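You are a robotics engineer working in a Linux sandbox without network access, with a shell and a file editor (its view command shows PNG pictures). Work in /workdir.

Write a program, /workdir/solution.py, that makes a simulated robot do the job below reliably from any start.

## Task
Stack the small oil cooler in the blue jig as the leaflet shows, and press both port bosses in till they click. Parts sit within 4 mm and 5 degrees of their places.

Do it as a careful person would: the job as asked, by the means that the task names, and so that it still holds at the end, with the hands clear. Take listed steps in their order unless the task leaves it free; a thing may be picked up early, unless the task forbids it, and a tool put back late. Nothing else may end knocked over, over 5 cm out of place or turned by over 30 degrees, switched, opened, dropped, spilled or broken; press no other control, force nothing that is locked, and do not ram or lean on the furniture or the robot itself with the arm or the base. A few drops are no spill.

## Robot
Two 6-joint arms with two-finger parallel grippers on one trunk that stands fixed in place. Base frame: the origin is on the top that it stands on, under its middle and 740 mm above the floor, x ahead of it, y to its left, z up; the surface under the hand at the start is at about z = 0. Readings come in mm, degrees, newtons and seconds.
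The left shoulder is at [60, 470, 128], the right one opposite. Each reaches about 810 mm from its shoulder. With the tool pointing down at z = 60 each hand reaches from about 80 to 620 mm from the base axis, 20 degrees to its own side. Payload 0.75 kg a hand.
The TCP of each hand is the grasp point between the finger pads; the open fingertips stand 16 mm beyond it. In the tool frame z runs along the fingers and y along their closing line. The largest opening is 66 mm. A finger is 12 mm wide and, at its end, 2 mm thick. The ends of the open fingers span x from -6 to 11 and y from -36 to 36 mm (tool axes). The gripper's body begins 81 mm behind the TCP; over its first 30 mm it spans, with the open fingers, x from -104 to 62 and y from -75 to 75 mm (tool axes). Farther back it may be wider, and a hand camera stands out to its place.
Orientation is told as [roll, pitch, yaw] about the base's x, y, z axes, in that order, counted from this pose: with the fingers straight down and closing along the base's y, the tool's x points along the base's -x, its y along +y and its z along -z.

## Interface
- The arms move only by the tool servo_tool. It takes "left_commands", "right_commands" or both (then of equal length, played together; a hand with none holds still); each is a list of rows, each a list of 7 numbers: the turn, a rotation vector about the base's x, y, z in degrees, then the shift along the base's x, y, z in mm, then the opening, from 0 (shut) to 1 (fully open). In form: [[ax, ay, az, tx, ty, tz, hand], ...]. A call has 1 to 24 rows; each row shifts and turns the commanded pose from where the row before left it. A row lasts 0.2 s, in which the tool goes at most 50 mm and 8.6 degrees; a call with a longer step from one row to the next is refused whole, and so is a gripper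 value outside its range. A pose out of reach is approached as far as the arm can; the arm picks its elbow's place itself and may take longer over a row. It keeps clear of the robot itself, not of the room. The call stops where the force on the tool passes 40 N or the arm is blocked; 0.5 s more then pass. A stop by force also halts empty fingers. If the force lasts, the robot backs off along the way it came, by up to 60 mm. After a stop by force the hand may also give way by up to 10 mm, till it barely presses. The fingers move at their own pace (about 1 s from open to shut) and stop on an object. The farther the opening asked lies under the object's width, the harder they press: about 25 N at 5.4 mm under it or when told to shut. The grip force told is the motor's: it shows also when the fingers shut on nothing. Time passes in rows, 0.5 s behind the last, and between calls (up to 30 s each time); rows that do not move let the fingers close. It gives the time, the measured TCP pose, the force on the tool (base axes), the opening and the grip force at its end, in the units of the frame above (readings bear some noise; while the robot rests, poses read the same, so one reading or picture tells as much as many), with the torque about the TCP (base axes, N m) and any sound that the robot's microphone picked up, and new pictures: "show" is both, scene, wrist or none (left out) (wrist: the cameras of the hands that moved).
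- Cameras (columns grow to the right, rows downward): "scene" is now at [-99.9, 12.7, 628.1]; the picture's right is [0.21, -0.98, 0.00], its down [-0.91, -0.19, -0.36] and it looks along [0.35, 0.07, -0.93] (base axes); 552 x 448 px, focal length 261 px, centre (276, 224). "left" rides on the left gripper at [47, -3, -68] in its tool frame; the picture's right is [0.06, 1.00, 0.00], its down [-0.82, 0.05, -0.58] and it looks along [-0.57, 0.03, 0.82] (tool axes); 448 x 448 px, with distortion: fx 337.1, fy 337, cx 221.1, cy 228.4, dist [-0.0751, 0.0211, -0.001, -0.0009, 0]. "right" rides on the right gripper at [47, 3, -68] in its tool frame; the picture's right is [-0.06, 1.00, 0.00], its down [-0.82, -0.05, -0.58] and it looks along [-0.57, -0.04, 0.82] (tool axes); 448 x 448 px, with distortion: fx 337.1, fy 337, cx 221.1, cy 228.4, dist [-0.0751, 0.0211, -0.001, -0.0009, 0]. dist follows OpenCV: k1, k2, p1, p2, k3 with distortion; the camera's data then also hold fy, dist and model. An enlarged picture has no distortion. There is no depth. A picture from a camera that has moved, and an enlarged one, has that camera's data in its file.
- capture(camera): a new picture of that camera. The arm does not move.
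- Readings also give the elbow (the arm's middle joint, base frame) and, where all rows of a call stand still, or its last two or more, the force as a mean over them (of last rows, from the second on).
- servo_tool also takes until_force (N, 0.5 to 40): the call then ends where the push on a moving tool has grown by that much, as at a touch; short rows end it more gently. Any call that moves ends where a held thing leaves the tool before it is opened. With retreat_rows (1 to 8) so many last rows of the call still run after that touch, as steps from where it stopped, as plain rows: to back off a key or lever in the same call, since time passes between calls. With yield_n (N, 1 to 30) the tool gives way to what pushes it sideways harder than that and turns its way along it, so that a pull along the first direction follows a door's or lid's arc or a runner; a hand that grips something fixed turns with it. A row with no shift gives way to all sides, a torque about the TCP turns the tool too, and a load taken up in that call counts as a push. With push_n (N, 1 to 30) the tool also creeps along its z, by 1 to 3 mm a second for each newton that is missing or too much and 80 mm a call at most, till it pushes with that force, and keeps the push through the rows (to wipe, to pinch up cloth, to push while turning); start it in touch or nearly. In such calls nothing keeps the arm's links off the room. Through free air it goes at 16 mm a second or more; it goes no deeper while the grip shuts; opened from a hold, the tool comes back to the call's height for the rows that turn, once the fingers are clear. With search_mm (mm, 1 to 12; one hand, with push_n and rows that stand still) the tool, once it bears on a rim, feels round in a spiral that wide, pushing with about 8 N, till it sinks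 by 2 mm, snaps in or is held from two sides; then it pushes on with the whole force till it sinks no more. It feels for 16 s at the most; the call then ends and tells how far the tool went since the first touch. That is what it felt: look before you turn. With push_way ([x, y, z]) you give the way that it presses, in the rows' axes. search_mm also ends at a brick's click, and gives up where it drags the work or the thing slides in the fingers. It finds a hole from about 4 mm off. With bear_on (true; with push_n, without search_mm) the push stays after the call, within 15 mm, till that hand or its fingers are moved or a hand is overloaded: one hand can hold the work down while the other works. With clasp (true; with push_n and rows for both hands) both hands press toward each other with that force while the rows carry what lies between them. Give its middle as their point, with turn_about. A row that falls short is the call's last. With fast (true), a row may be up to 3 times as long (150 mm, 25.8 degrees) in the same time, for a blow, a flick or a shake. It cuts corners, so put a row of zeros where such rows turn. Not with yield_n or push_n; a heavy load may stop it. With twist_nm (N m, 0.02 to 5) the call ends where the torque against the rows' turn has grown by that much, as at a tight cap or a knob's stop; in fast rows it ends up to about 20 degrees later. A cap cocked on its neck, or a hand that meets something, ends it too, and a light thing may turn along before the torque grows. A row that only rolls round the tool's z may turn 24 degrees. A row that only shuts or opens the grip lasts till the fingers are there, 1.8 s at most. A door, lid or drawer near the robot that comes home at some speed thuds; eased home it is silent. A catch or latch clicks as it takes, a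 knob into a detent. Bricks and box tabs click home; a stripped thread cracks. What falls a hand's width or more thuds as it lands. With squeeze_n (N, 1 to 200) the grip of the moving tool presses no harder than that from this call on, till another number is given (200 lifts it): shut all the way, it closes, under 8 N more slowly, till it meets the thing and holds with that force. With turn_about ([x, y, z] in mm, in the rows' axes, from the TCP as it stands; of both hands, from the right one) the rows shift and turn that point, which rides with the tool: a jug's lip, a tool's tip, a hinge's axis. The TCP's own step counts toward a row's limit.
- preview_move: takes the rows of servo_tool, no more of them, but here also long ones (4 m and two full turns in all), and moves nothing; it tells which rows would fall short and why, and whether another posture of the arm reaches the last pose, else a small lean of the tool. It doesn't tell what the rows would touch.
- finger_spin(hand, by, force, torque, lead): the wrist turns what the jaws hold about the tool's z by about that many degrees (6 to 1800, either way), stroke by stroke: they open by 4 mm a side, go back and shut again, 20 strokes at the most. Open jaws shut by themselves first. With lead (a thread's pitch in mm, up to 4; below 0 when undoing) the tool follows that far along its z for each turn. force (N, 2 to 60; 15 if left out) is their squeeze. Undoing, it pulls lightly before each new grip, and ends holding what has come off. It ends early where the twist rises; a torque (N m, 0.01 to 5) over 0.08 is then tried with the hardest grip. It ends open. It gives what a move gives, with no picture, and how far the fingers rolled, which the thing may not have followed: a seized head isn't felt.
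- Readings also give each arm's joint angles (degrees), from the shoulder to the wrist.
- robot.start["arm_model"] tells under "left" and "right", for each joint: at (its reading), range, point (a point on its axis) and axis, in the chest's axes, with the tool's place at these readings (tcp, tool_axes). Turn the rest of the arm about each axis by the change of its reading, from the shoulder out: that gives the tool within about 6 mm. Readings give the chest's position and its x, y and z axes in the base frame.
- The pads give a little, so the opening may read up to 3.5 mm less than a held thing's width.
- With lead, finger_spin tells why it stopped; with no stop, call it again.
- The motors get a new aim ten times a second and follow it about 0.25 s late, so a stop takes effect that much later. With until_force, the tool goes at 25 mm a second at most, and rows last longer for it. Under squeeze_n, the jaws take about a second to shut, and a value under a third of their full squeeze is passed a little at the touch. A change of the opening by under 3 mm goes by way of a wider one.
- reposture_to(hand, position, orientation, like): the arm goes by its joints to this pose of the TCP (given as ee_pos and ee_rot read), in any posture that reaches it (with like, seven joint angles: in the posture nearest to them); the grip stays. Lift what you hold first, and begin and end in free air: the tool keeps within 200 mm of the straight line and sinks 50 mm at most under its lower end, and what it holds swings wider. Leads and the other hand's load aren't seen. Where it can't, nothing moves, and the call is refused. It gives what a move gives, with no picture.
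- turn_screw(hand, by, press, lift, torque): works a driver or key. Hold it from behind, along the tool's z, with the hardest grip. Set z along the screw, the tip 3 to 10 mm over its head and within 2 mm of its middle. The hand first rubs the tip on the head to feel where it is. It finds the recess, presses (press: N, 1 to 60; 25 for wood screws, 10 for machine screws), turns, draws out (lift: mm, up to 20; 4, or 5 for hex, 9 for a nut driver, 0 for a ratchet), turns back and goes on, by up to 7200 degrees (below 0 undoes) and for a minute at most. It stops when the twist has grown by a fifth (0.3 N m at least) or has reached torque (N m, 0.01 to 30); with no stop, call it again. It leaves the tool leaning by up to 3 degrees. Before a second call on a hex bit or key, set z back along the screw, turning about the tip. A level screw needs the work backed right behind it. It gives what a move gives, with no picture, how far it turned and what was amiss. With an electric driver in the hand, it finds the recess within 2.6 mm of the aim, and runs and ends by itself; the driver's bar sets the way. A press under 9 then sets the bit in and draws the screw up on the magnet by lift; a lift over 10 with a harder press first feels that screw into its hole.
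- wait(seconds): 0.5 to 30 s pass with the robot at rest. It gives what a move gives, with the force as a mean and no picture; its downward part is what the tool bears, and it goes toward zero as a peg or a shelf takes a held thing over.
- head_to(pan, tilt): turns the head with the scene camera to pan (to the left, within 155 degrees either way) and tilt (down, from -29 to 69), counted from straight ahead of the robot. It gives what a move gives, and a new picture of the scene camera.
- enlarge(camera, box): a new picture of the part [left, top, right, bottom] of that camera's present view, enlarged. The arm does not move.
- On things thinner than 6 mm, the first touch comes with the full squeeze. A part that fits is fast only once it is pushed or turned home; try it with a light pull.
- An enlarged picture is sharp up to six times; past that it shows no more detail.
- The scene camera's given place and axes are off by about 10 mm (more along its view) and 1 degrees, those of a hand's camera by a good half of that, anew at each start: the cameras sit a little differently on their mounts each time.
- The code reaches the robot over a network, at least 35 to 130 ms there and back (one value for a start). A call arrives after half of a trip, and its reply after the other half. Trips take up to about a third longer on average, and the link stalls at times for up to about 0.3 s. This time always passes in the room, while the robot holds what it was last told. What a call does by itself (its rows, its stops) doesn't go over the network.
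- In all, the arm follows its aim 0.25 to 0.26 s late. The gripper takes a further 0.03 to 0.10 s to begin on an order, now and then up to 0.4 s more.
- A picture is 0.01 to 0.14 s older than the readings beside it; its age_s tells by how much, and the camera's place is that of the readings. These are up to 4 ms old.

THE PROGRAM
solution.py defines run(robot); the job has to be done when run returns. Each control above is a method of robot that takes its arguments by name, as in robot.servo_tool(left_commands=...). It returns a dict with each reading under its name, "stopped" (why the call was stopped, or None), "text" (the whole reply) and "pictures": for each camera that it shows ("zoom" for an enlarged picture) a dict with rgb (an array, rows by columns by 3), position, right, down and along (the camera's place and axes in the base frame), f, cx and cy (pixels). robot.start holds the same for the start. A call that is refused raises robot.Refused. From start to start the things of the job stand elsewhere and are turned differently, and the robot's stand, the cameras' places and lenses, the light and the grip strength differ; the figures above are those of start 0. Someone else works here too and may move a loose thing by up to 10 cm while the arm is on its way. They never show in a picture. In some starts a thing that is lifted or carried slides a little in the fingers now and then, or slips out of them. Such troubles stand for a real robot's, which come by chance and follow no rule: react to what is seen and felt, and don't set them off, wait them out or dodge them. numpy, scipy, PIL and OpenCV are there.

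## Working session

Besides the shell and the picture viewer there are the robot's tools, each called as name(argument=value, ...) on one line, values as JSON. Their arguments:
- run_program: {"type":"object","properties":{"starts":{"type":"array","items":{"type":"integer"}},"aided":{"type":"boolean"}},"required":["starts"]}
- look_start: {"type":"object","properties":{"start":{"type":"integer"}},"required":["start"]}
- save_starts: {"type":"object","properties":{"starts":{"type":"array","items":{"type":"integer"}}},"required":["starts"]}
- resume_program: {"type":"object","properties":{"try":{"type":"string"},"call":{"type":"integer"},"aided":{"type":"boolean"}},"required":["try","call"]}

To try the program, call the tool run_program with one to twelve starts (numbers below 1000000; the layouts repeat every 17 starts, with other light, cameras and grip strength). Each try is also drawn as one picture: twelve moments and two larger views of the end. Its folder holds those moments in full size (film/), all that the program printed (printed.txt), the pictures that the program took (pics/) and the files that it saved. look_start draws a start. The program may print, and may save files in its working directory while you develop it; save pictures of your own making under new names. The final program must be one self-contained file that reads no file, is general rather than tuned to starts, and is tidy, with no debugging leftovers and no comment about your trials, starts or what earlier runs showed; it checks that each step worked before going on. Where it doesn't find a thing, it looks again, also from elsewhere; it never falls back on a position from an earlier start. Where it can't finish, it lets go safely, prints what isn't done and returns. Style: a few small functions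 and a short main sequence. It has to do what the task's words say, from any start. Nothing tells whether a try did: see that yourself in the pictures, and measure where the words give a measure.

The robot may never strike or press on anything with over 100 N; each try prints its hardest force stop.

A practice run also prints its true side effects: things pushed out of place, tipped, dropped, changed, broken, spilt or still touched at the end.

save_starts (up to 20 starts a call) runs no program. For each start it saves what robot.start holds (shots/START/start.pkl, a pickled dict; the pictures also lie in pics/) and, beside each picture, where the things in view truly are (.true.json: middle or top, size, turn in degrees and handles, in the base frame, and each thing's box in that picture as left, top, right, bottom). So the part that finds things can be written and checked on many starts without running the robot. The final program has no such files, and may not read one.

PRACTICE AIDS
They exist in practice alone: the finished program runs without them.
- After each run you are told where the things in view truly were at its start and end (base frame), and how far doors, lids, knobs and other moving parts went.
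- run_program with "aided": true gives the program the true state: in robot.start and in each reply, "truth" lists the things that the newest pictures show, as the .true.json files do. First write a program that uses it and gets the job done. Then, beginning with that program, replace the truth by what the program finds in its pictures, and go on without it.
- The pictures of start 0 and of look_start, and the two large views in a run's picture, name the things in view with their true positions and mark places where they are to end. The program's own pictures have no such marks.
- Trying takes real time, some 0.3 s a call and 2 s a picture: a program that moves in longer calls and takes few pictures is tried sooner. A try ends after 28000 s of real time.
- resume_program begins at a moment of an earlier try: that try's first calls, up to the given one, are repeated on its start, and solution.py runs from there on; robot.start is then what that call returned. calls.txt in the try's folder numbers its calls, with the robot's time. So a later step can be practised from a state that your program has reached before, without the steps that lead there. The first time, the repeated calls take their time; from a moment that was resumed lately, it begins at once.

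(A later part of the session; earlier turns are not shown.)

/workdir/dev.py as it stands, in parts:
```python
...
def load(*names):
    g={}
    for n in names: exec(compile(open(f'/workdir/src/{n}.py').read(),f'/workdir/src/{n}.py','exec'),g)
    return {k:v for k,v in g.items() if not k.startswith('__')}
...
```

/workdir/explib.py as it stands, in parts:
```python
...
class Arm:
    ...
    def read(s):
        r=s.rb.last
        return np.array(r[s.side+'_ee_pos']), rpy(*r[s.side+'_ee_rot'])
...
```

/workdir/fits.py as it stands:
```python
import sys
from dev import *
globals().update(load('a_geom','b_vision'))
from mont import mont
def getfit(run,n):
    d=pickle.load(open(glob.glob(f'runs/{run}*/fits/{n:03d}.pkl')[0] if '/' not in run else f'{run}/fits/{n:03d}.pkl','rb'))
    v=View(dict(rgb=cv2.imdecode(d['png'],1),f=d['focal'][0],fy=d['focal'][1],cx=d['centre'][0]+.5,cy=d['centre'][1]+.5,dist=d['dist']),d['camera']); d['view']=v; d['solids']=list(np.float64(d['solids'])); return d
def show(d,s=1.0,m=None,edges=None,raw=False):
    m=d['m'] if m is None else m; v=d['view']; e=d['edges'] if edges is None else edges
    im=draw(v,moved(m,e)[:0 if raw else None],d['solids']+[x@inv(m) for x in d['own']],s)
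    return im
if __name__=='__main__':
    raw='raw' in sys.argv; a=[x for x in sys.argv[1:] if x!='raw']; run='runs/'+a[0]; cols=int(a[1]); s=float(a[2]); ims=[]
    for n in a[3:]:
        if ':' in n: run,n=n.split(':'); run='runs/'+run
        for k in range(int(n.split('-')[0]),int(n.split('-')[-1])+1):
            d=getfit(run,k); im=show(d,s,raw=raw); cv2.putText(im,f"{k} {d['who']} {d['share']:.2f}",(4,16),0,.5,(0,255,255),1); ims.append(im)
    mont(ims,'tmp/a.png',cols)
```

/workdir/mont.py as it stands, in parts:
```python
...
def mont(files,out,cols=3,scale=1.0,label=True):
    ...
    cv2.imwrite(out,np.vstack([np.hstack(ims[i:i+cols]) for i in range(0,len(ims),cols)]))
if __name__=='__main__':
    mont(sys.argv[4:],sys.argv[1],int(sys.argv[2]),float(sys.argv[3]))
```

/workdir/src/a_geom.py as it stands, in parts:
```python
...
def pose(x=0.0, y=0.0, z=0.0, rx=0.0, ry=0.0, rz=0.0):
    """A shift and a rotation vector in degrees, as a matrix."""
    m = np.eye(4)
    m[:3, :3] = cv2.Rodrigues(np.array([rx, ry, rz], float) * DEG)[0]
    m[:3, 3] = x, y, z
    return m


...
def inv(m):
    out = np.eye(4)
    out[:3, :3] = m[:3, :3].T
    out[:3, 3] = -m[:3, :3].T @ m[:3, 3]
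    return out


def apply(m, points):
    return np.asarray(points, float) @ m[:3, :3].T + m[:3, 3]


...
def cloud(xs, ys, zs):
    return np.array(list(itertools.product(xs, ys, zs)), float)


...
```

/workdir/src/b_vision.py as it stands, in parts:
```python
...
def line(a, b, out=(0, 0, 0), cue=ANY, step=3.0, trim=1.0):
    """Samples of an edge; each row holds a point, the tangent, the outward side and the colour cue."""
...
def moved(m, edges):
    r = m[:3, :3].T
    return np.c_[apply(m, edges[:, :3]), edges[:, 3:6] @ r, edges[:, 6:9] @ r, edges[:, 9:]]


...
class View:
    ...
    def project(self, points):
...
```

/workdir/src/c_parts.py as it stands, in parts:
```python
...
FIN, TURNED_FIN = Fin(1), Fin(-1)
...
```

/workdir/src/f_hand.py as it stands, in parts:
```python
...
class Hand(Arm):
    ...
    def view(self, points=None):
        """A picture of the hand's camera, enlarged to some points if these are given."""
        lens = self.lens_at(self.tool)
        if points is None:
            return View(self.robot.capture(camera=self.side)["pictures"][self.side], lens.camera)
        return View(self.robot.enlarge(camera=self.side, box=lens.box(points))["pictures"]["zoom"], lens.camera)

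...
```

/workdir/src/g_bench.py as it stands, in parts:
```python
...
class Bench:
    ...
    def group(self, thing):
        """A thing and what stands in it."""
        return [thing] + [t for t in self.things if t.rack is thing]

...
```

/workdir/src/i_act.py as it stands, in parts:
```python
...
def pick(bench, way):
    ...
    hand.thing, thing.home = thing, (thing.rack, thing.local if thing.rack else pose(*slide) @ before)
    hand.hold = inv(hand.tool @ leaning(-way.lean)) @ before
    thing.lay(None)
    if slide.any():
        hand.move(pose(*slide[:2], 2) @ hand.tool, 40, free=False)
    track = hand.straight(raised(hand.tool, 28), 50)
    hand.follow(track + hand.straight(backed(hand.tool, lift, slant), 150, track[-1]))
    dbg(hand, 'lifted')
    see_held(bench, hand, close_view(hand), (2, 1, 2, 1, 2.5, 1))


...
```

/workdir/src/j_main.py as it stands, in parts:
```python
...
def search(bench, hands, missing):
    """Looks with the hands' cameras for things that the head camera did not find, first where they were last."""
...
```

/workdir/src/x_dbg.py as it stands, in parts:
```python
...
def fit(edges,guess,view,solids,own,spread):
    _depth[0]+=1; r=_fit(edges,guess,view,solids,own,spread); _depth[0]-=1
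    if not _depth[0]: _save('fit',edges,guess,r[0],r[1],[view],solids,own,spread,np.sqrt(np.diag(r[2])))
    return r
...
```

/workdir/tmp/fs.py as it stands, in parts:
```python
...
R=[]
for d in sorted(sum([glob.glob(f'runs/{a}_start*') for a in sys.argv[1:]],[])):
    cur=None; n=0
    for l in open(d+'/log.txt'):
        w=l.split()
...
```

View /workdir/tmp/a.png

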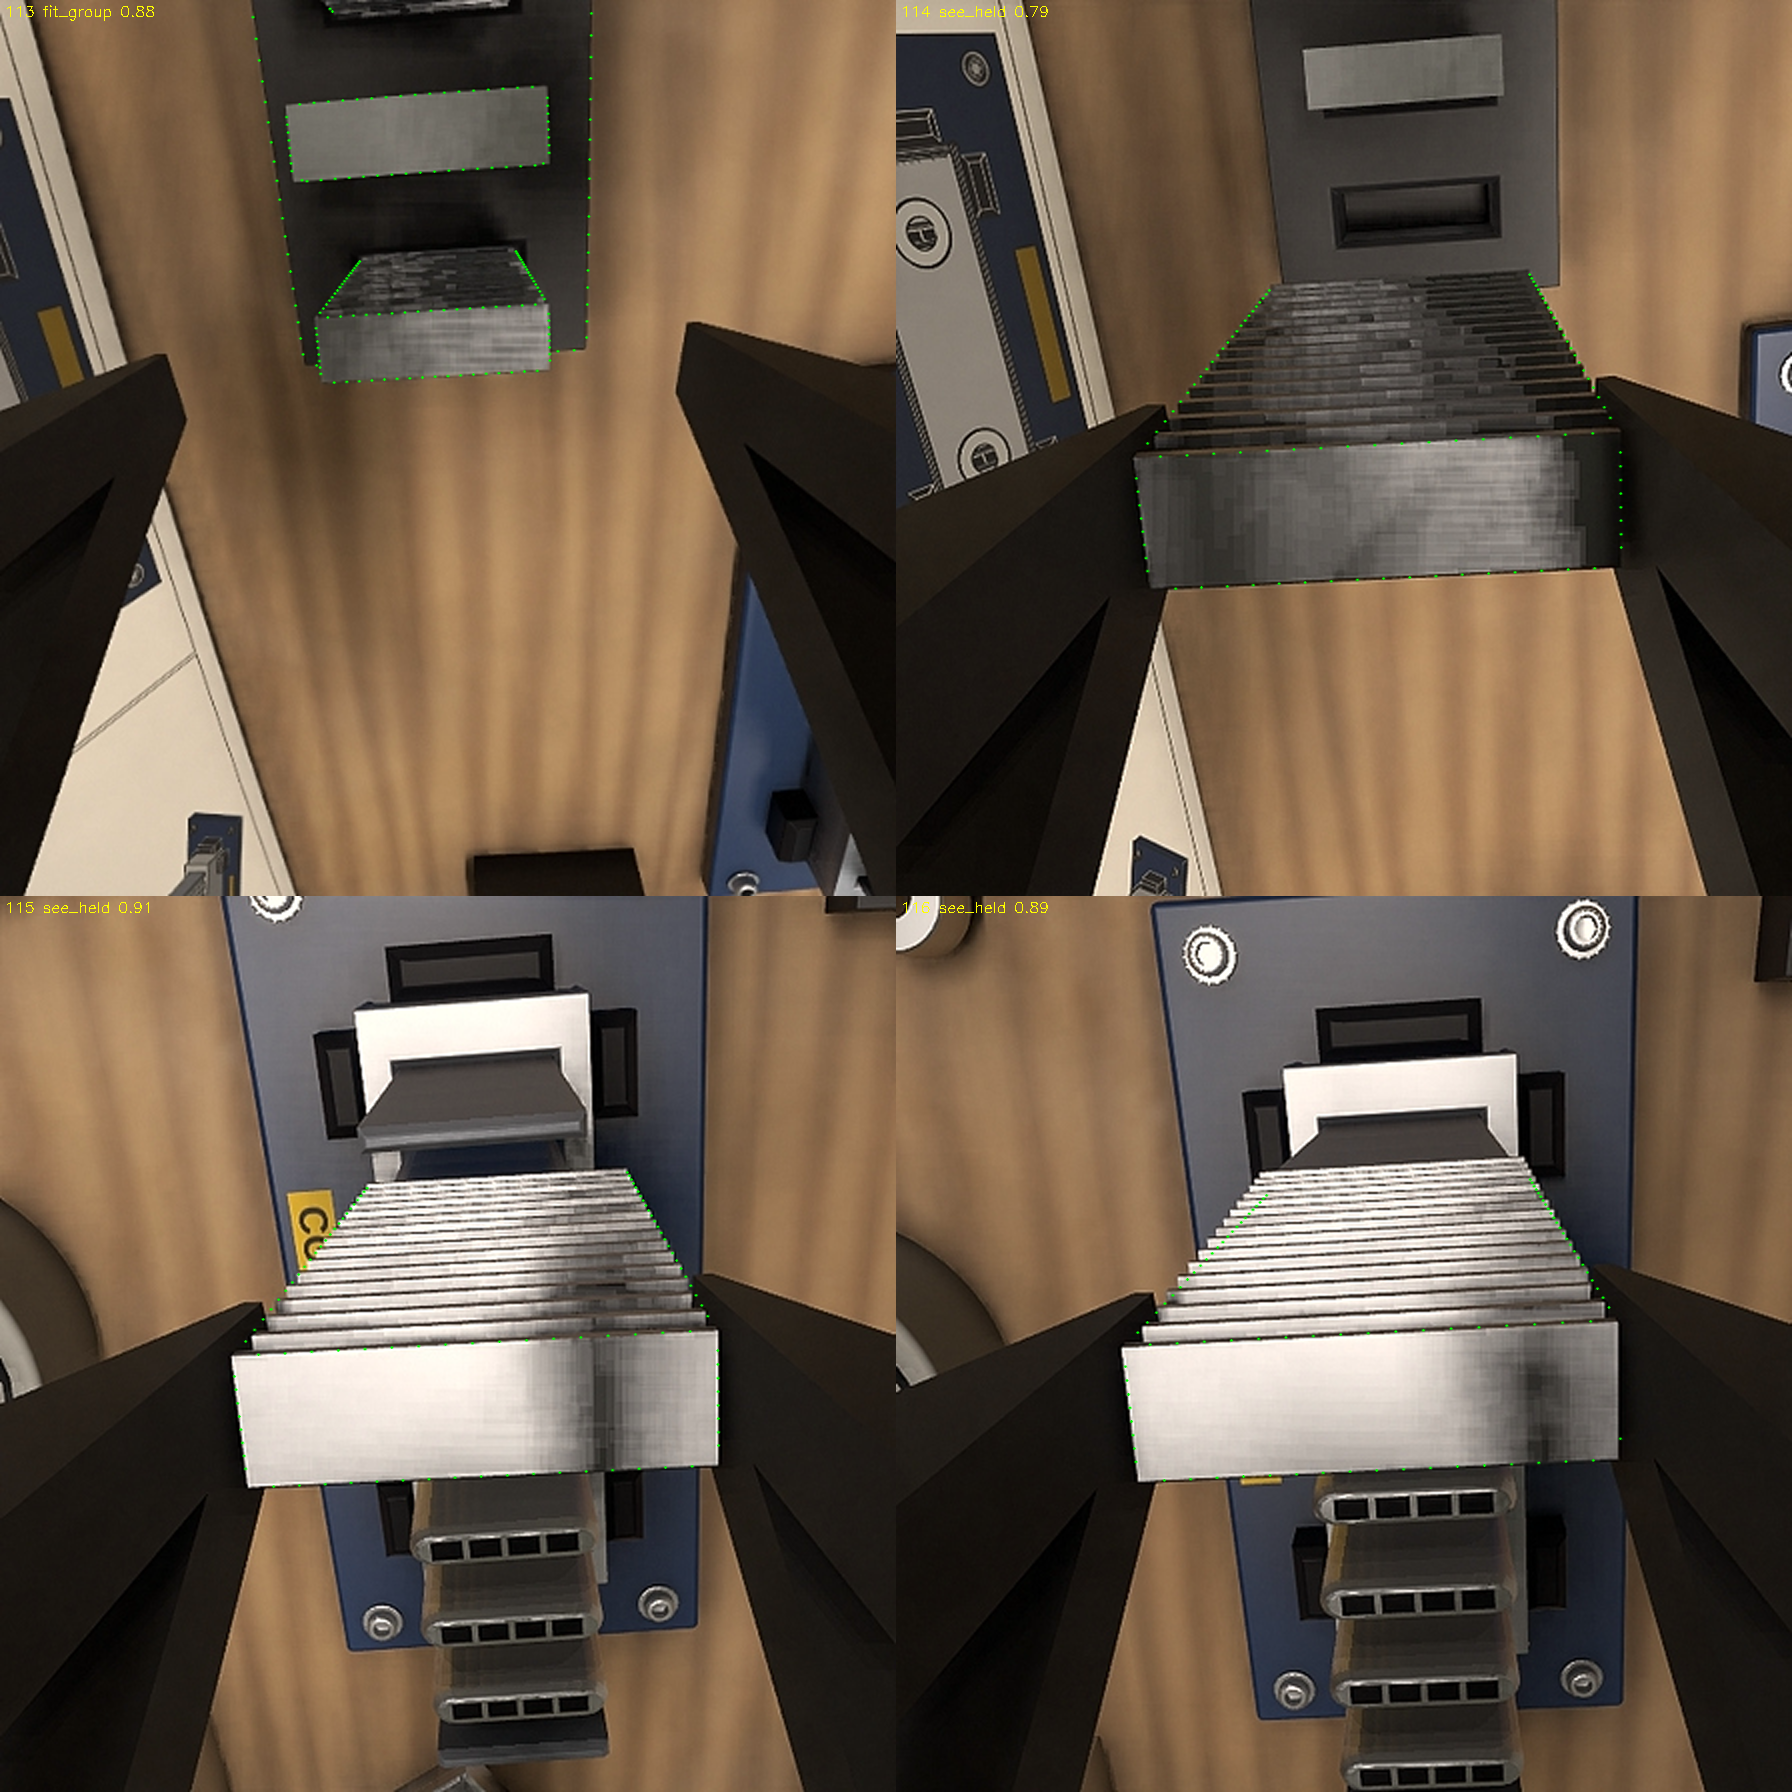

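```bash
cd /workdir; cat > tmp/fd.py <<'E'
import sys; sys.path.insert(0,'/workdir')
from dev import *
import re
globals().update(load('a_geom','b_vision','c_parts'))
from fits import getfit
def grips(runs):
    G=[]
    for d in sorted(sum([glob.glob(f'runs/{a}_start*') for a in runs],[])):
        cur=None
        for l in open(d+'/log.txt'):
            w=l.split()
            if len(w)<3: continue
            if w[1]=='==':
                cur=None
                if w[2]=='fin': cur=dict(run=d,pitch=int(float(w[6])),fits=[],later=[],touched=False,k=w[0],ok=None); G.append(cur)
            elif cur and w[2]=='see_held': cur['later' if cur['touched'] else 'fits'].append(int(w[1][3:]))
            elif cur and w[1]=='lowered':
                if not cur['touched']: cur['ok']=float(re.search(r'err \[([^\]]*)\]',l).group(1).split()[2])<88
                cur['touched']=True
            elif cur and 'trouble' in l: cur=None
    return G
def part(d):
    """fin pose and sense from a saved fit"""
    e=np.float64(d['edges']); a=e[0,:3]
    sense=1 if (e[0,0]>e[17,0]) else -1
    off=a-(FIN if sense>0 else TURNED_FIN).edges[0,:3]
    return d['m']@pose(*off),sense,off
if __name__=='__main__':
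    from mont import mont
    G=grips(['036','033','028']); print(len(G)); ims=[]; seen=set()
    for g in G:
        if (g['run'],g['pitch']) in seen: continue
        seen.add((g['run'],g['pitch']))
        for n in g['fits'][:1]+g['fits'][-1:]:
            d=getfit(g['run'],n); m,sense,off=part(d); v=d['view']
            side=np.sign(apply(inv(m),v.camera[:3,3])[0])
            Z,Y=np.meshgrid(np.arange(82,-12,-0.25),np.arange(-20,20,1.0),indexing='ij')
            u=v.project(apply(m,np.dstack([0*Z+5*side,Y,Z]))).astype('f4'); im=cv2.remap(v.rgb[:,:,::-1],u,None,cv2.INTER_CUBIC)
            for z in np.arange(0,81,5)+2.5*(side!=sense): cv2.line(im,(0,int((82-z)*4)),(4,int((82-z)*4)),(0,255,0))
            cv2.putText(im,g['run'][-2:],(6,370),0,.35,(0,255,255)); cv2.putText(im,str(g['pitch']),(6,10),0,.35,(0,255,255)); ims.append(np.pad(im,((0,2),(0,2),(0,0))))
    print(len(ims)); mont(ims[:160],'tmp/a.png',40)
E
python3 tmp/fd.py; cat mont.py
```

```text
156
130
import sys,cv2,numpy as np,os
def mont(files,out,cols=3,scale=1.0,label=True):
    ims=[]
    for f in files:
        im=cv2.imread(f) if isinstance(f,str) else f
        im=cv2.resize(im,None,fx=scale,fy=scale,interpolation=cv2.INTER_CUBIC if scale>1 else cv2.INTER_AREA)
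        if label and isinstance(f,str): cv2.putText(im,os.path.basename(f)[:-4],(4,16),0,0.5,(0,255,255),1)
        ims.append(im)
    h=max(i.shape[0] for i in ims); w=max(i.shape[1] for i in ims)
    ims=[cv2.copyMakeBorder(i,0,h-i.shape[0],0,w-i.shape[1],0) for i in ims]
    while len(ims)%cols: ims.append(ims[0]*0)
    cv2.imwrite(out,np.vstack([np.hstack(ims[i:i+cols]) for i in range(0,len(ims),cols)]))
if __name__=='__main__':
    mont(sys.argv[4:],sys.argv[1],int(sys.argv[2]),float(sys.argv[3]))
```

View /workdir/tmp/a.png

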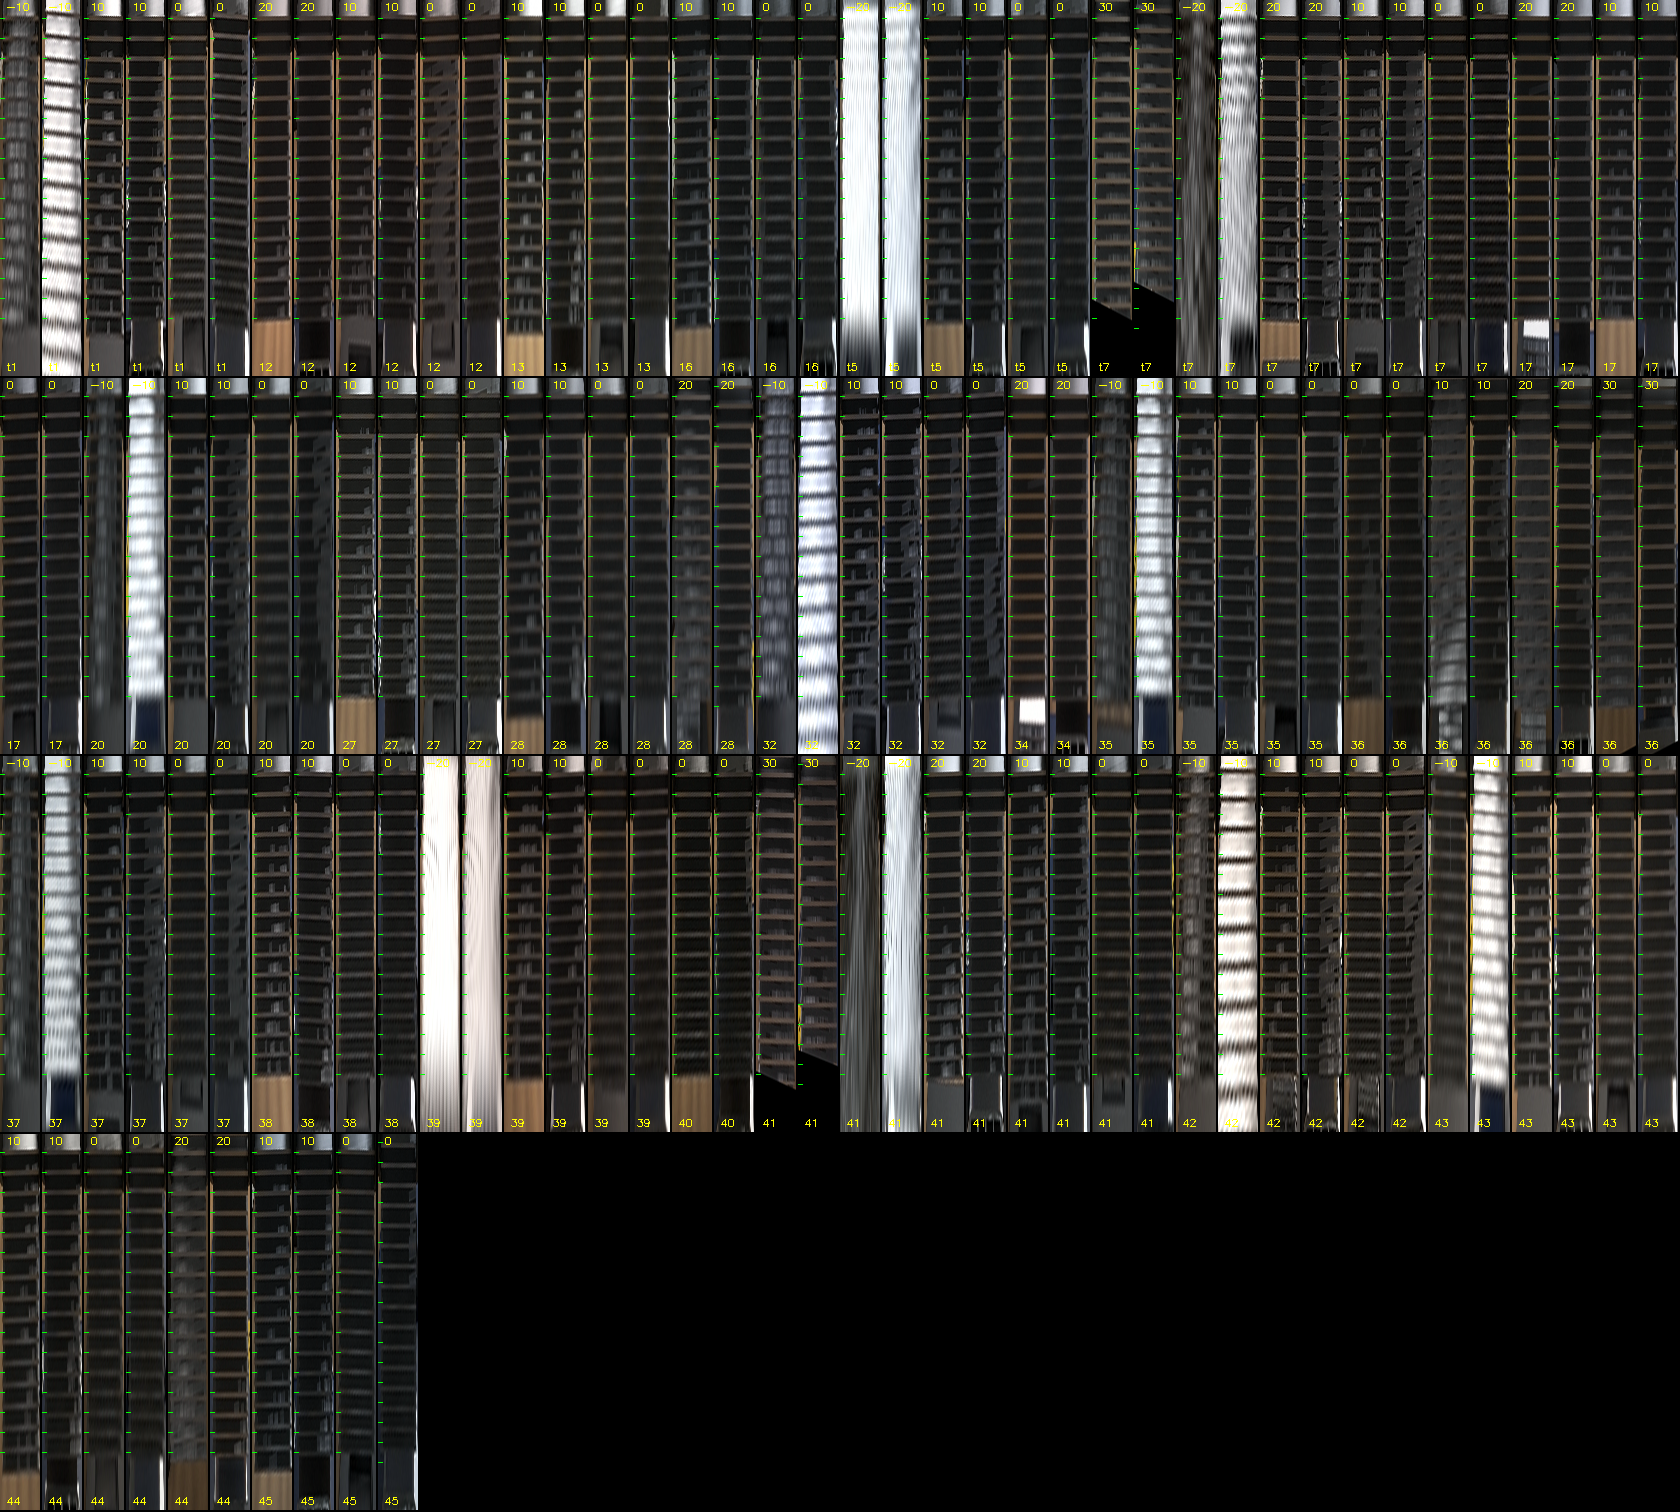

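```bash
cd /workdir; cat > tmp/fd2.py <<'E'
import sys; sys.path.insert(0,'/workdir'); sys.path.insert(0,'/workdir/tmp')
from fd import *
from mont import mont
from multiprocessing import Pool
def outline(shape,eye,bottom):
    x=5*np.sign(eye[0]); e=[shape.edges]+[line((x,y,3),(x,y,77)) for y in (-17.85,17.85)]
    if bottom: z=0 if x*shape.sense>0 else 2.2; e.append(line((x,-18,z),(x,18,z),step=2))
    return np.vstack(e)
def scores(shape,m,view,span=4):
    side = np.sign(apply(inv(m), view.camera[:3, 3])[0])
    crests = np.arange(5, 71, 5) + 2.5 * (side != shape.sense)
    points = cloud([5 * side], range(-12, 13, 4), (crests + [[0], [-2.5], [2.5]]).ravel())
    angles = np.arange(-span, span, 0.05)
    swung = [m @ pose(5 * side, 0, 78, ry=angle) @ pose(-5 * side, 0, -78) for angle in angles]
    pixels = view.project(np.array([apply(n, points) for n in swung])).astype("f4")
    light = cv2.remap(view.lab[..., 0] + view.lab[..., 2], pixels, None, cv2.INTER_LINEAR)
    crest, below, above = light.reshape(len(angles), 7, 3, -1).mean(1).transpose(1, 0, 2)
    return swung,np.tanh((crest - (below + above) / 2) / 20).mean(1),np.median(light[len(angles)//2])
def strip(v,m,sense,txt):
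    side=np.sign(apply(inv(m),v.camera[:3,3])[0])
    Z,Y=np.meshgrid(np.arange(82,-12,-0.33),np.arange(-20,20,1.3),indexing='ij')
    u=v.project(apply(m,np.dstack([0*Z+5*side,Y,Z]))).astype('f4'); im=cv2.remap(v.rgb[:,:,::-1],u,None,cv2.INTER_CUBIC)
    for z in np.arange(0,81,5)+2.5*(side!=sense): cv2.line(im,(0,int((82-z)*3.03)),(4,int((82-z)*3.03)),(0,255,0))
    cv2.putText(im,txt,(2,280),0,.35,(0,0,255)); return np.pad(im,((0,2),(0,2),(0,0)))
def play(a):
    g,mode=a; hold=None; out=[]; ims=[]
    for n in g['fits']:
        d=getfit(g['run'],n); m0,sense,off=part(d); v=d['view']; shape=FIN if sense>0 else TURNED_FIN
        if hold is None: hold=inv(v.camera)@d['guess']@pose(*off); pads=pose(*-off); spread=(2,1,2,1,2.5,1)
        else: spread=(1,.5,1,.5,1,.5)
        load=v.camera@hold; eye=apply(inv(load),v.camera[:3,3])
        m,share,_=fit(moved(inv(pads),outline(shape,eye,mode&1)),load@pads,v,d['solids'],[s@pads for s in shape.solids],spread); m=m@inv(pads)
        sw,sc,med=scores(shape,m,v)
        if mode&2: sc=sc*(1 if med<110 else -1)
        if sc.max()>0.4: m=sw[sc.argmax()]
        hold=inv(v.camera)@m; out.append((hold,share,sc.max(),-sc.min(),med)); ims.append(strip(v,m,sense,g['run'][-2:]))
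    b=np.array([apply(inv(out[-1][0])@o[0],(0,0,0)) for o in out])
    return b,np.array([o[1:] for o in out]),ims
if __name__=='__main__':
    G=[g for g in grips(['036','033','028']) if len(g['fits'])>2]
    with Pool(os.cpu_count()) as p:
        R={mode:p.map(play,[(g,mode) for g in G]) for mode in (0,2,3)}
    for mode in R:
        for pitch in (-20,-10,0,10,20,30):
            s=np.array([np.ptp(r[0],axis=0)[:2] for g,r in zip(G,R[mode]) if g['pitch']==pitch]); print(mode,pitch,len(s),'median',np.median(s,0),'worst x',np.sort(s[:,0])[::-1][:5],'y',np.sort(s[:,1])[::-1][:3])
    ims=[]
    for g,r in zip(G,R[3]):
        if g['pitch']<0: print(g['run'][5:],g['pitch'],r[0][:,0].round(1),r[1][:,1].round(2),r[1][:,2].round(2),r[1][:,3].round()); ims+=r[2]
    mont(ims,'tmp/a.png',40)
E
nproc; time python3 tmp/fd2.py
```

```text
2
0 -20 4 median [0.28 0.11] worst x [1.17 0.33 0.23 0.17] y [0.18 0.15 0.07]
0 -10 8 median [3.6  0.69] worst x [7.6  7.33 6.38 6.06 1.14] y [2.54 2.5  1.49]
0 0 79 median [0.13 0.12] worst x [1.39 1.11 0.94 0.87 0.86] y [1.   0.58 0.5 ]
0 10 54 median [0.14 0.22] worst x [1.67 1.42 1.32 0.86 0.51] y [1.32 0.72 0.65]
0 20 8 median [0.19 0.1 ] worst x [1.39 1.19 1.09 0.2  0.18] y [0.21 0.13 0.12]
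0 30 3 median [2.67 0.18] worst x [3.86 2.67 2.34] y [0.33 0.18 0.07]
2 -20 4 median [0.28 0.11] worst x [1.17 0.33 0.23 0.17] y [0.18 0.15 0.07]
2 -10 8 median [0.18 0.14] worst x [3.66 0.41 0.36 0.2  0.15] y [0.83 0.29 0.17]
2 0 79 median [0.13 0.12] worst x [0.94 0.87 0.86 0.85 0.74] y [1.   0.58 0.5 ]
2 10 54 median [0.14 0.22] worst x [1.67 1.42 1.32 0.86 0.51] y [1.32 0.72 0.65]
2 20 8 median [0.19 0.1 ] worst x [1.39 1.19 1.09 0.2  0.18] y [0.21 0.13 0.12]
2 30 3 median [2.67 0.18] worst x [3.86 2.67 2.34] y [0.33 0.18 0.07]
3 -20 4 median [0.58 0.09] worst x [0.97 0.91 0.25 0.18] y [0.25 0.11 0.07]
3 -10 8 median [0.27 0.15] worst x [3.48 0.36 0.35 0.34 0.2 ] y [0.95 0.27 0.16]
3 0 79 median [0.12 0.13] worst x [1.02 0.97 0.94 0.93 0.85] y [1.03 0.66 0.64]
3 10 54 median [0.14 0.39] worst x [1.65 1.43 1.25 0.85 0.5 ] y [1.12 0.71 0.71]
3 20 8 median [0.21 0.15] worst x [1.37 1.15 0.87 0.22 0.2 ] y [0.72 0.49 0.19]
3 30 3 median [2.67 0.14] worst x [3.98 2.67 2.4 ] y [0.55 0.14 0.07]
028_start1 -10 [ 3.3 -0.1 -0.1 -0.1 -0.   0.   0. ] [0.3  0.88 0.99 1.   1.   1.   1.  ] [0.5  0.75 0.51 0.46 0.47 0.48 0.48] [ 59. 155. 163. 162. 186. 158. 175.]
028_start5 -20 [-0.2 -0.  -0.   0. ] [0.07 0.12 0.14 0.13] [0.17 0.12 0.13 0.15] [193. 151. 158. 167.]
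028_start7 -20 [ 0.8  0.  -0.2  0. ] [0.13 0.33 0.41 0.31] [0.19 0.13 0.21 0.15] [ 57. 135. 151. 142.]
033_start20 -10 [-0.1 -0.  -0.   0. ] [0.25 0.87 0.9  0.93] [0.08 0.22 0.21 0.23] [ 40. 134. 148. 163.]
033_start32 -10 [-0.2  0.  -0.   0. ] [0.3  0.99 1.   1.  ] [0.69 0.4  0.42 0.5 ] [ 49. 114. 121. 145.]
036_start35 -10 [-0.1  0.2  0.   0.   0. ] [0.33 0.31 0.99 0.99 0.99] [0.19 0.16 0.32 0.36 0.35] [ 41.  40. 134. 154. 144.]
036_start37 -10 [-0.   0.1  0.   0. ] [0.26 0.92 0.93 0.94] [0.11 0.25 0.31 0.29] [ 42. 130. 148. 139.]
036_start39 -20 [-0.1  0.1  0.1  0. ] [0.02 0.07 0.06 0.08] [0.03 0.04 0.01 0.02] [201. 182. 185. 182.]
036_start41 -20 [ 0.9  0.2 -0.1  0. ] [0.03 0.12 0.11 0.06] [0.06 0.06 0.15 0.2 ] [ 58. 148. 143. 159.]
036_start42 -10 [0.1 0.  0.  0.  0. ] [0.38 0.99 1.   1.   1.  ] [0.16 0.45 0.42 0.48 0.5 ] [ 63. 160. 184. 183. 191.]
036_start42 -10 [ 0.2 -0.2  0.   0.   0.1  0. ] [0.47 0.5  1.   1.   1.   1.  ] [0.25 0.16 0.45 0.47 0.42 0.52] [ 68.  67. 175. 193. 195. 189.]
036_start43 -10 [ 0.2  0.2 -0.1 -0.1  0. ] [0.76 0.96 0.93 0.9  0.97] [0.14 0.27 0.39 0.36 0.3 ] [ 38. 164. 171. 193. 182.]
real	0m27.289s
user	0m48.092s
sys	0m4.013s
```

View /workdir/tmp/a.png

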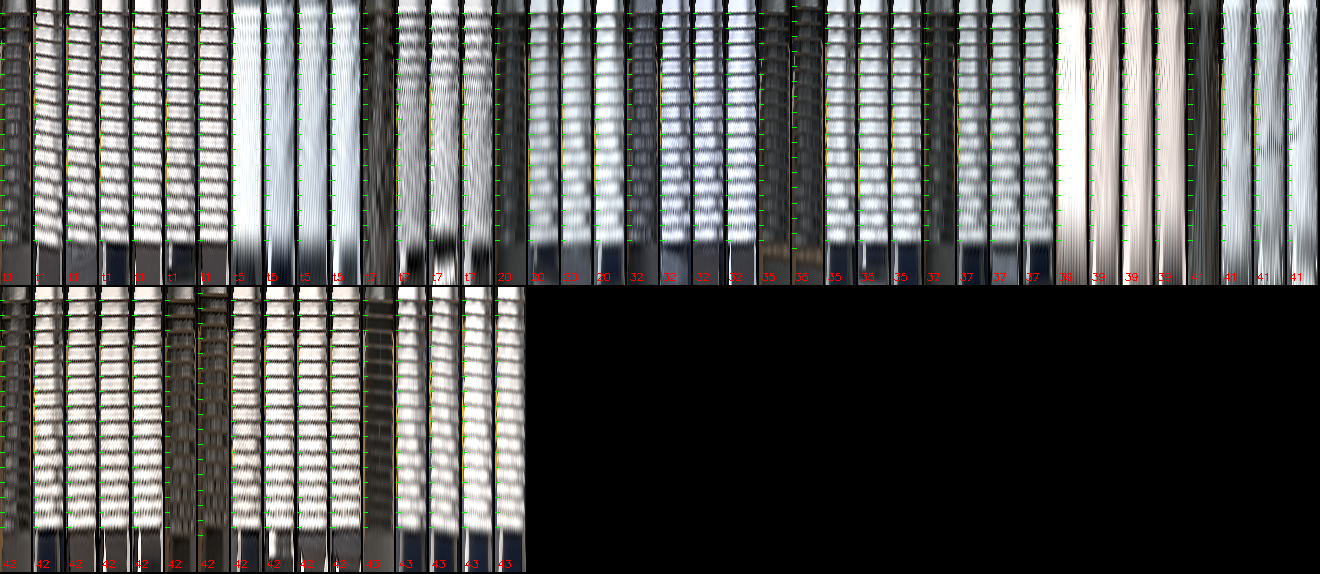

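```bash
cd /workdir; python3 - <<'E'
s=open('tmp/fd2.py').read()
s=s.replace("if mode&2: sc=sc*(1 if med<110 else -1)","if mode&2: sc=sc*(1 if sc.max()>-sc.min() else -1)")
s=s.replace("for mode in (0,2,3)","for mode in (2,3)").replace("if g['pitch']<0:","if np.ptp(r[0][:,0])>0.8 or (r[1][1:,1]<0.6).any() and g['pitch']>-20:").replace("zip(G,R[3])","zip(G,R[2])").replace("g['pitch'],r[0]","g['pitch'],g['ok'],r[0]")
open('tmp/fd2.py','w').write(s)
E
time python3 tmp/fd2.py
```

```text
2 -20 4 median [0.28 0.11] worst x [1.17 0.33 0.23 0.17] y [0.18 0.15 0.07]
2 -10 8 median [0.22 0.14] worst x [3.39 0.41 0.36 0.3  0.15] y [0.82 0.29 0.17]
2 0 79 median [0.13 0.12] worst x [0.94 0.87 0.86 0.85 0.74] y [1.   0.58 0.5 ]
2 10 54 median [0.14 0.22] worst x [1.67 1.42 1.32 0.86 0.51] y [1.32 0.72 0.65]
2 20 8 median [0.19 0.1 ] worst x [1.39 1.19 1.09 0.2  0.18] y [0.21 0.13 0.12]
2 30 3 median [1.98 0.21] worst x [3.44 1.98 0.91] y [0.28 0.21 0.07]
3 -20 4 median [0.58 0.09] worst x [0.97 0.91 0.25 0.18] y [0.25 0.11 0.07]
3 -10 8 median [0.3  0.15] worst x [3.32 0.36 0.35 0.34 0.26] y [0.83 0.27 0.16]
3 0 79 median [0.12 0.13] worst x [0.97 0.94 0.93 0.85 0.84] y [1.03 0.66 0.64]
3 10 54 median [0.14 0.39] worst x [1.65 1.43 1.25 0.85 0.5 ] y [1.12 0.71 0.71]
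3 20 8 median [0.21 0.15] worst x [1.37 1.15 0.87 0.22 0.2 ] y [0.72 0.49 0.19]
3 30 3 median [1.99 0.16] worst x [2.78 1.99 0.98] y [0.54 0.16 0.06]
028_start1 -10 False [ 3.2 -0.2 -0.1 -0.1 -0.1 -0.1  0. ] [0.49 0.89 0.99 1.   1.   1.   1.  ] [0.28 0.74 0.53 0.47 0.42 0.45 0.48] [ 60. 159. 156. 163. 185. 156. 176.]
028_start7 30 True [ 0.1 -0.5 -0.8 -0.2 -0.7 -0.1 -0.6 -0.1 -0.5  0. ] [1.   0.92 0.84 0.91 0.81 0.9  0.84 0.9  0.83 0.9 ] [0.23 0.18 0.58 0.24 0.63 0.3  0.58 0.3  0.6  0.31] [26. 25. 30. 28. 31. 28. 34. 31. 36. 31.]
028_start7 -20 True [1.2 0.3 0.1 0. ] [0.2  0.4  0.36 0.33] [0.13 0.17 0.15 0.14] [ 58. 136. 149. 143.]
033_start20 0 True [-0.2 -0.2 -0.1 -0.1 -0.1  0. ] [0.89 0.66 0.55 0.58 0.48 0.45] [0.09 0.1  0.18 0.15 0.12 0.12] [18. 30. 28. 29. 23. 24.]
033_start20 0 True [-0.1 -0.   0.   0. ] [0.88 0.59 0.57 0.51] [0.1  0.12 0.14 0.08] [20. 32. 30. 27.]
033_start28 0 False [ 0.1 -0.  -0.  -0.8  0. ] [0.85 0.76 0.82 0.64 0.8 ] [0.1  0.08 0.09 0.49 0.1 ] [19. 16. 19. 23. 19.]
033_start28 20 False [-0.   0.6 -0.5 -0.  -0.6 -0.1 -0.5  0. ] [0.82 0.81 0.94 0.94 0.91 0.91 0.91 0.91] [0.03 0.32 0.14 0.27 0.14 0.1  0.14 0.13] [38. 39. 21. 19. 14. 14. 16. 16.]
033_start28 10 True [ 0.3  0.9 -0.5  0.  -0.5  0.1 -0.5  0.  -0.6  0. ] [0.71 0.69 0.91 0.91 0.91 0.91 0.95 0.95 0.95 0.95] [0.03 0.33 0.13 0.19 0.14 0.16 0.16 0.24 0.14 0.23] [51. 52. 22. 19. 19. 19. 19. 17. 17. 16.]
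036_start35 -10 True [0.  0.1 0.  0.  0. ] [0.31 0.31 0.98 0.99 0.99] [0.19 0.16 0.35 0.37 0.35] [ 42.  40. 142. 155. 144.]
036_start36 0 False [-0.2 -0.9 -0.1 -0.   0. ] [0.79 0.72 0.78 0.65 0.67] [0.1  0.23 0.36 0.33 0.33] [30. 29. 20. 18. 21.]
036_start36 10 True [ 0.6  1.2 -0.1  0.6 -0.   0.6 -0.1  0.6 -0.   0. ] [0.59 0.6  0.89 0.88 0.89 0.88 0.89 0.88 0.88 0.84] [0.17 0.35 0.11 0.22 0.13 0.2  0.13 0.2  0.13 0.11] [44. 46. 23. 24. 20. 24. 20. 24. 20. 19.]
036_start36 20 True [-0.5  0.3 -0.6 -0.1 -0.8 -0.  -0.8  0. ] [0.8  0.76 0.96 0.96 0.92 0.95 0.86 0.91] [0.01 0.26 0.1  0.17 0.29 0.12 0.31 0.13] [37. 37. 18. 18. 16. 17. 18. 18.]
036_start36 30 False [-3.3 -3.  -2.5  0.1 -2.3  0.1 -2.2  0.1 -2.1  0.  -2.1  0. ] [0.68 0.7  0.9  0.8  0.89 0.87 0.82 0.88 0.76 0.87 0.75 0.9 ] [0.59 0.5  0.34 0.59 0.37 0.53 0.41 0.46 0.42 0.35 0.45 0.36] [28. 26. 35. 19. 18. 19. 18. 17. 15. 15. 17. 19.]
036_start37 0 False [-0.  -0.1 -0.1  0.1  0. ] [0.86 0.85 0.65 0.56 0.57] [0.15 0.16 0.13 0.17 0.16] [18. 15. 29. 29. 31.]
036_start38 10 True [ 0.6 -0.2 -0.1 -0.1  0. ] [0.75 0.93 0.94 0.95 0.91] [0.22 0.22 0.21 0.24 0.19] [54. 19. 19. 20. 13.]
036_start40 0 True [ 0.7  0.8 -0.1  0.8 -0.   0.8  0.   0.8  0.1  0.9  0. ] [0.96 0.92 0.73 0.91 0.76 0.92 0.76 0.83 0.71 0.78 0.62] [0.17 0.2  0.4  0.25 0.39 0.2  0.4  0.16 0.28 0.27 0.27] [17. 16. 14. 17. 14. 17. 14. 15. 13. 14. 12.]
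036_start41 30 True [-0.1 -0.3 -1.5  0.1 -0.9  0.4 -0.9  0.5 -0.7  0.1 -0.9  0. ] [1.   0.97 0.83 0.88 0.88 0.88 0.88 0.88 0.88 0.88 0.88 0.88] [0.17 0.17 0.49 0.39 0.13 0.48 0.15 0.44 0.12 0.4  0.14 0.35] [23. 22. 28. 30. 25. 26. 25. 26. 23. 24. 25. 24.]
036_start42 -10 True [ 0.2 -0.2 -0.   0.   0.   0. ] [0.46 0.5  1.   1.   1.   1.  ] [0.26 0.14 0.46 0.48 0.41 0.52] [ 68.  67. 175. 192. 197. 187.]
036_start44 10 True [ 0.6  1.1 -0.6 -0.6 -0.5  0. ] [0.78 0.75 0.92 0.88 0.87 0.87] [0.28 0.43 0.16 0.16 0.13 0.27] [72. 70. 20. 21. 21. 21.]
036_start44 20 True [ 0.6  1.3 -0.1 -0.   0. ] [0.71 0.69 0.99 0.99 0.99] [0.12 0.43 0.18 0.18 0.18] [43. 49. 18. 15. 16.]
036_start45 0 True [0.9 0.7 0.7 0.8 0. ] [0.9  0.85 0.81 0.76 0.67] [0.15 0.13 0.16 0.26 0.27] [13. 15. 12. 12. 10.]
real	0m18.531s
user	0m32.890s
sys	0m2.673s
```

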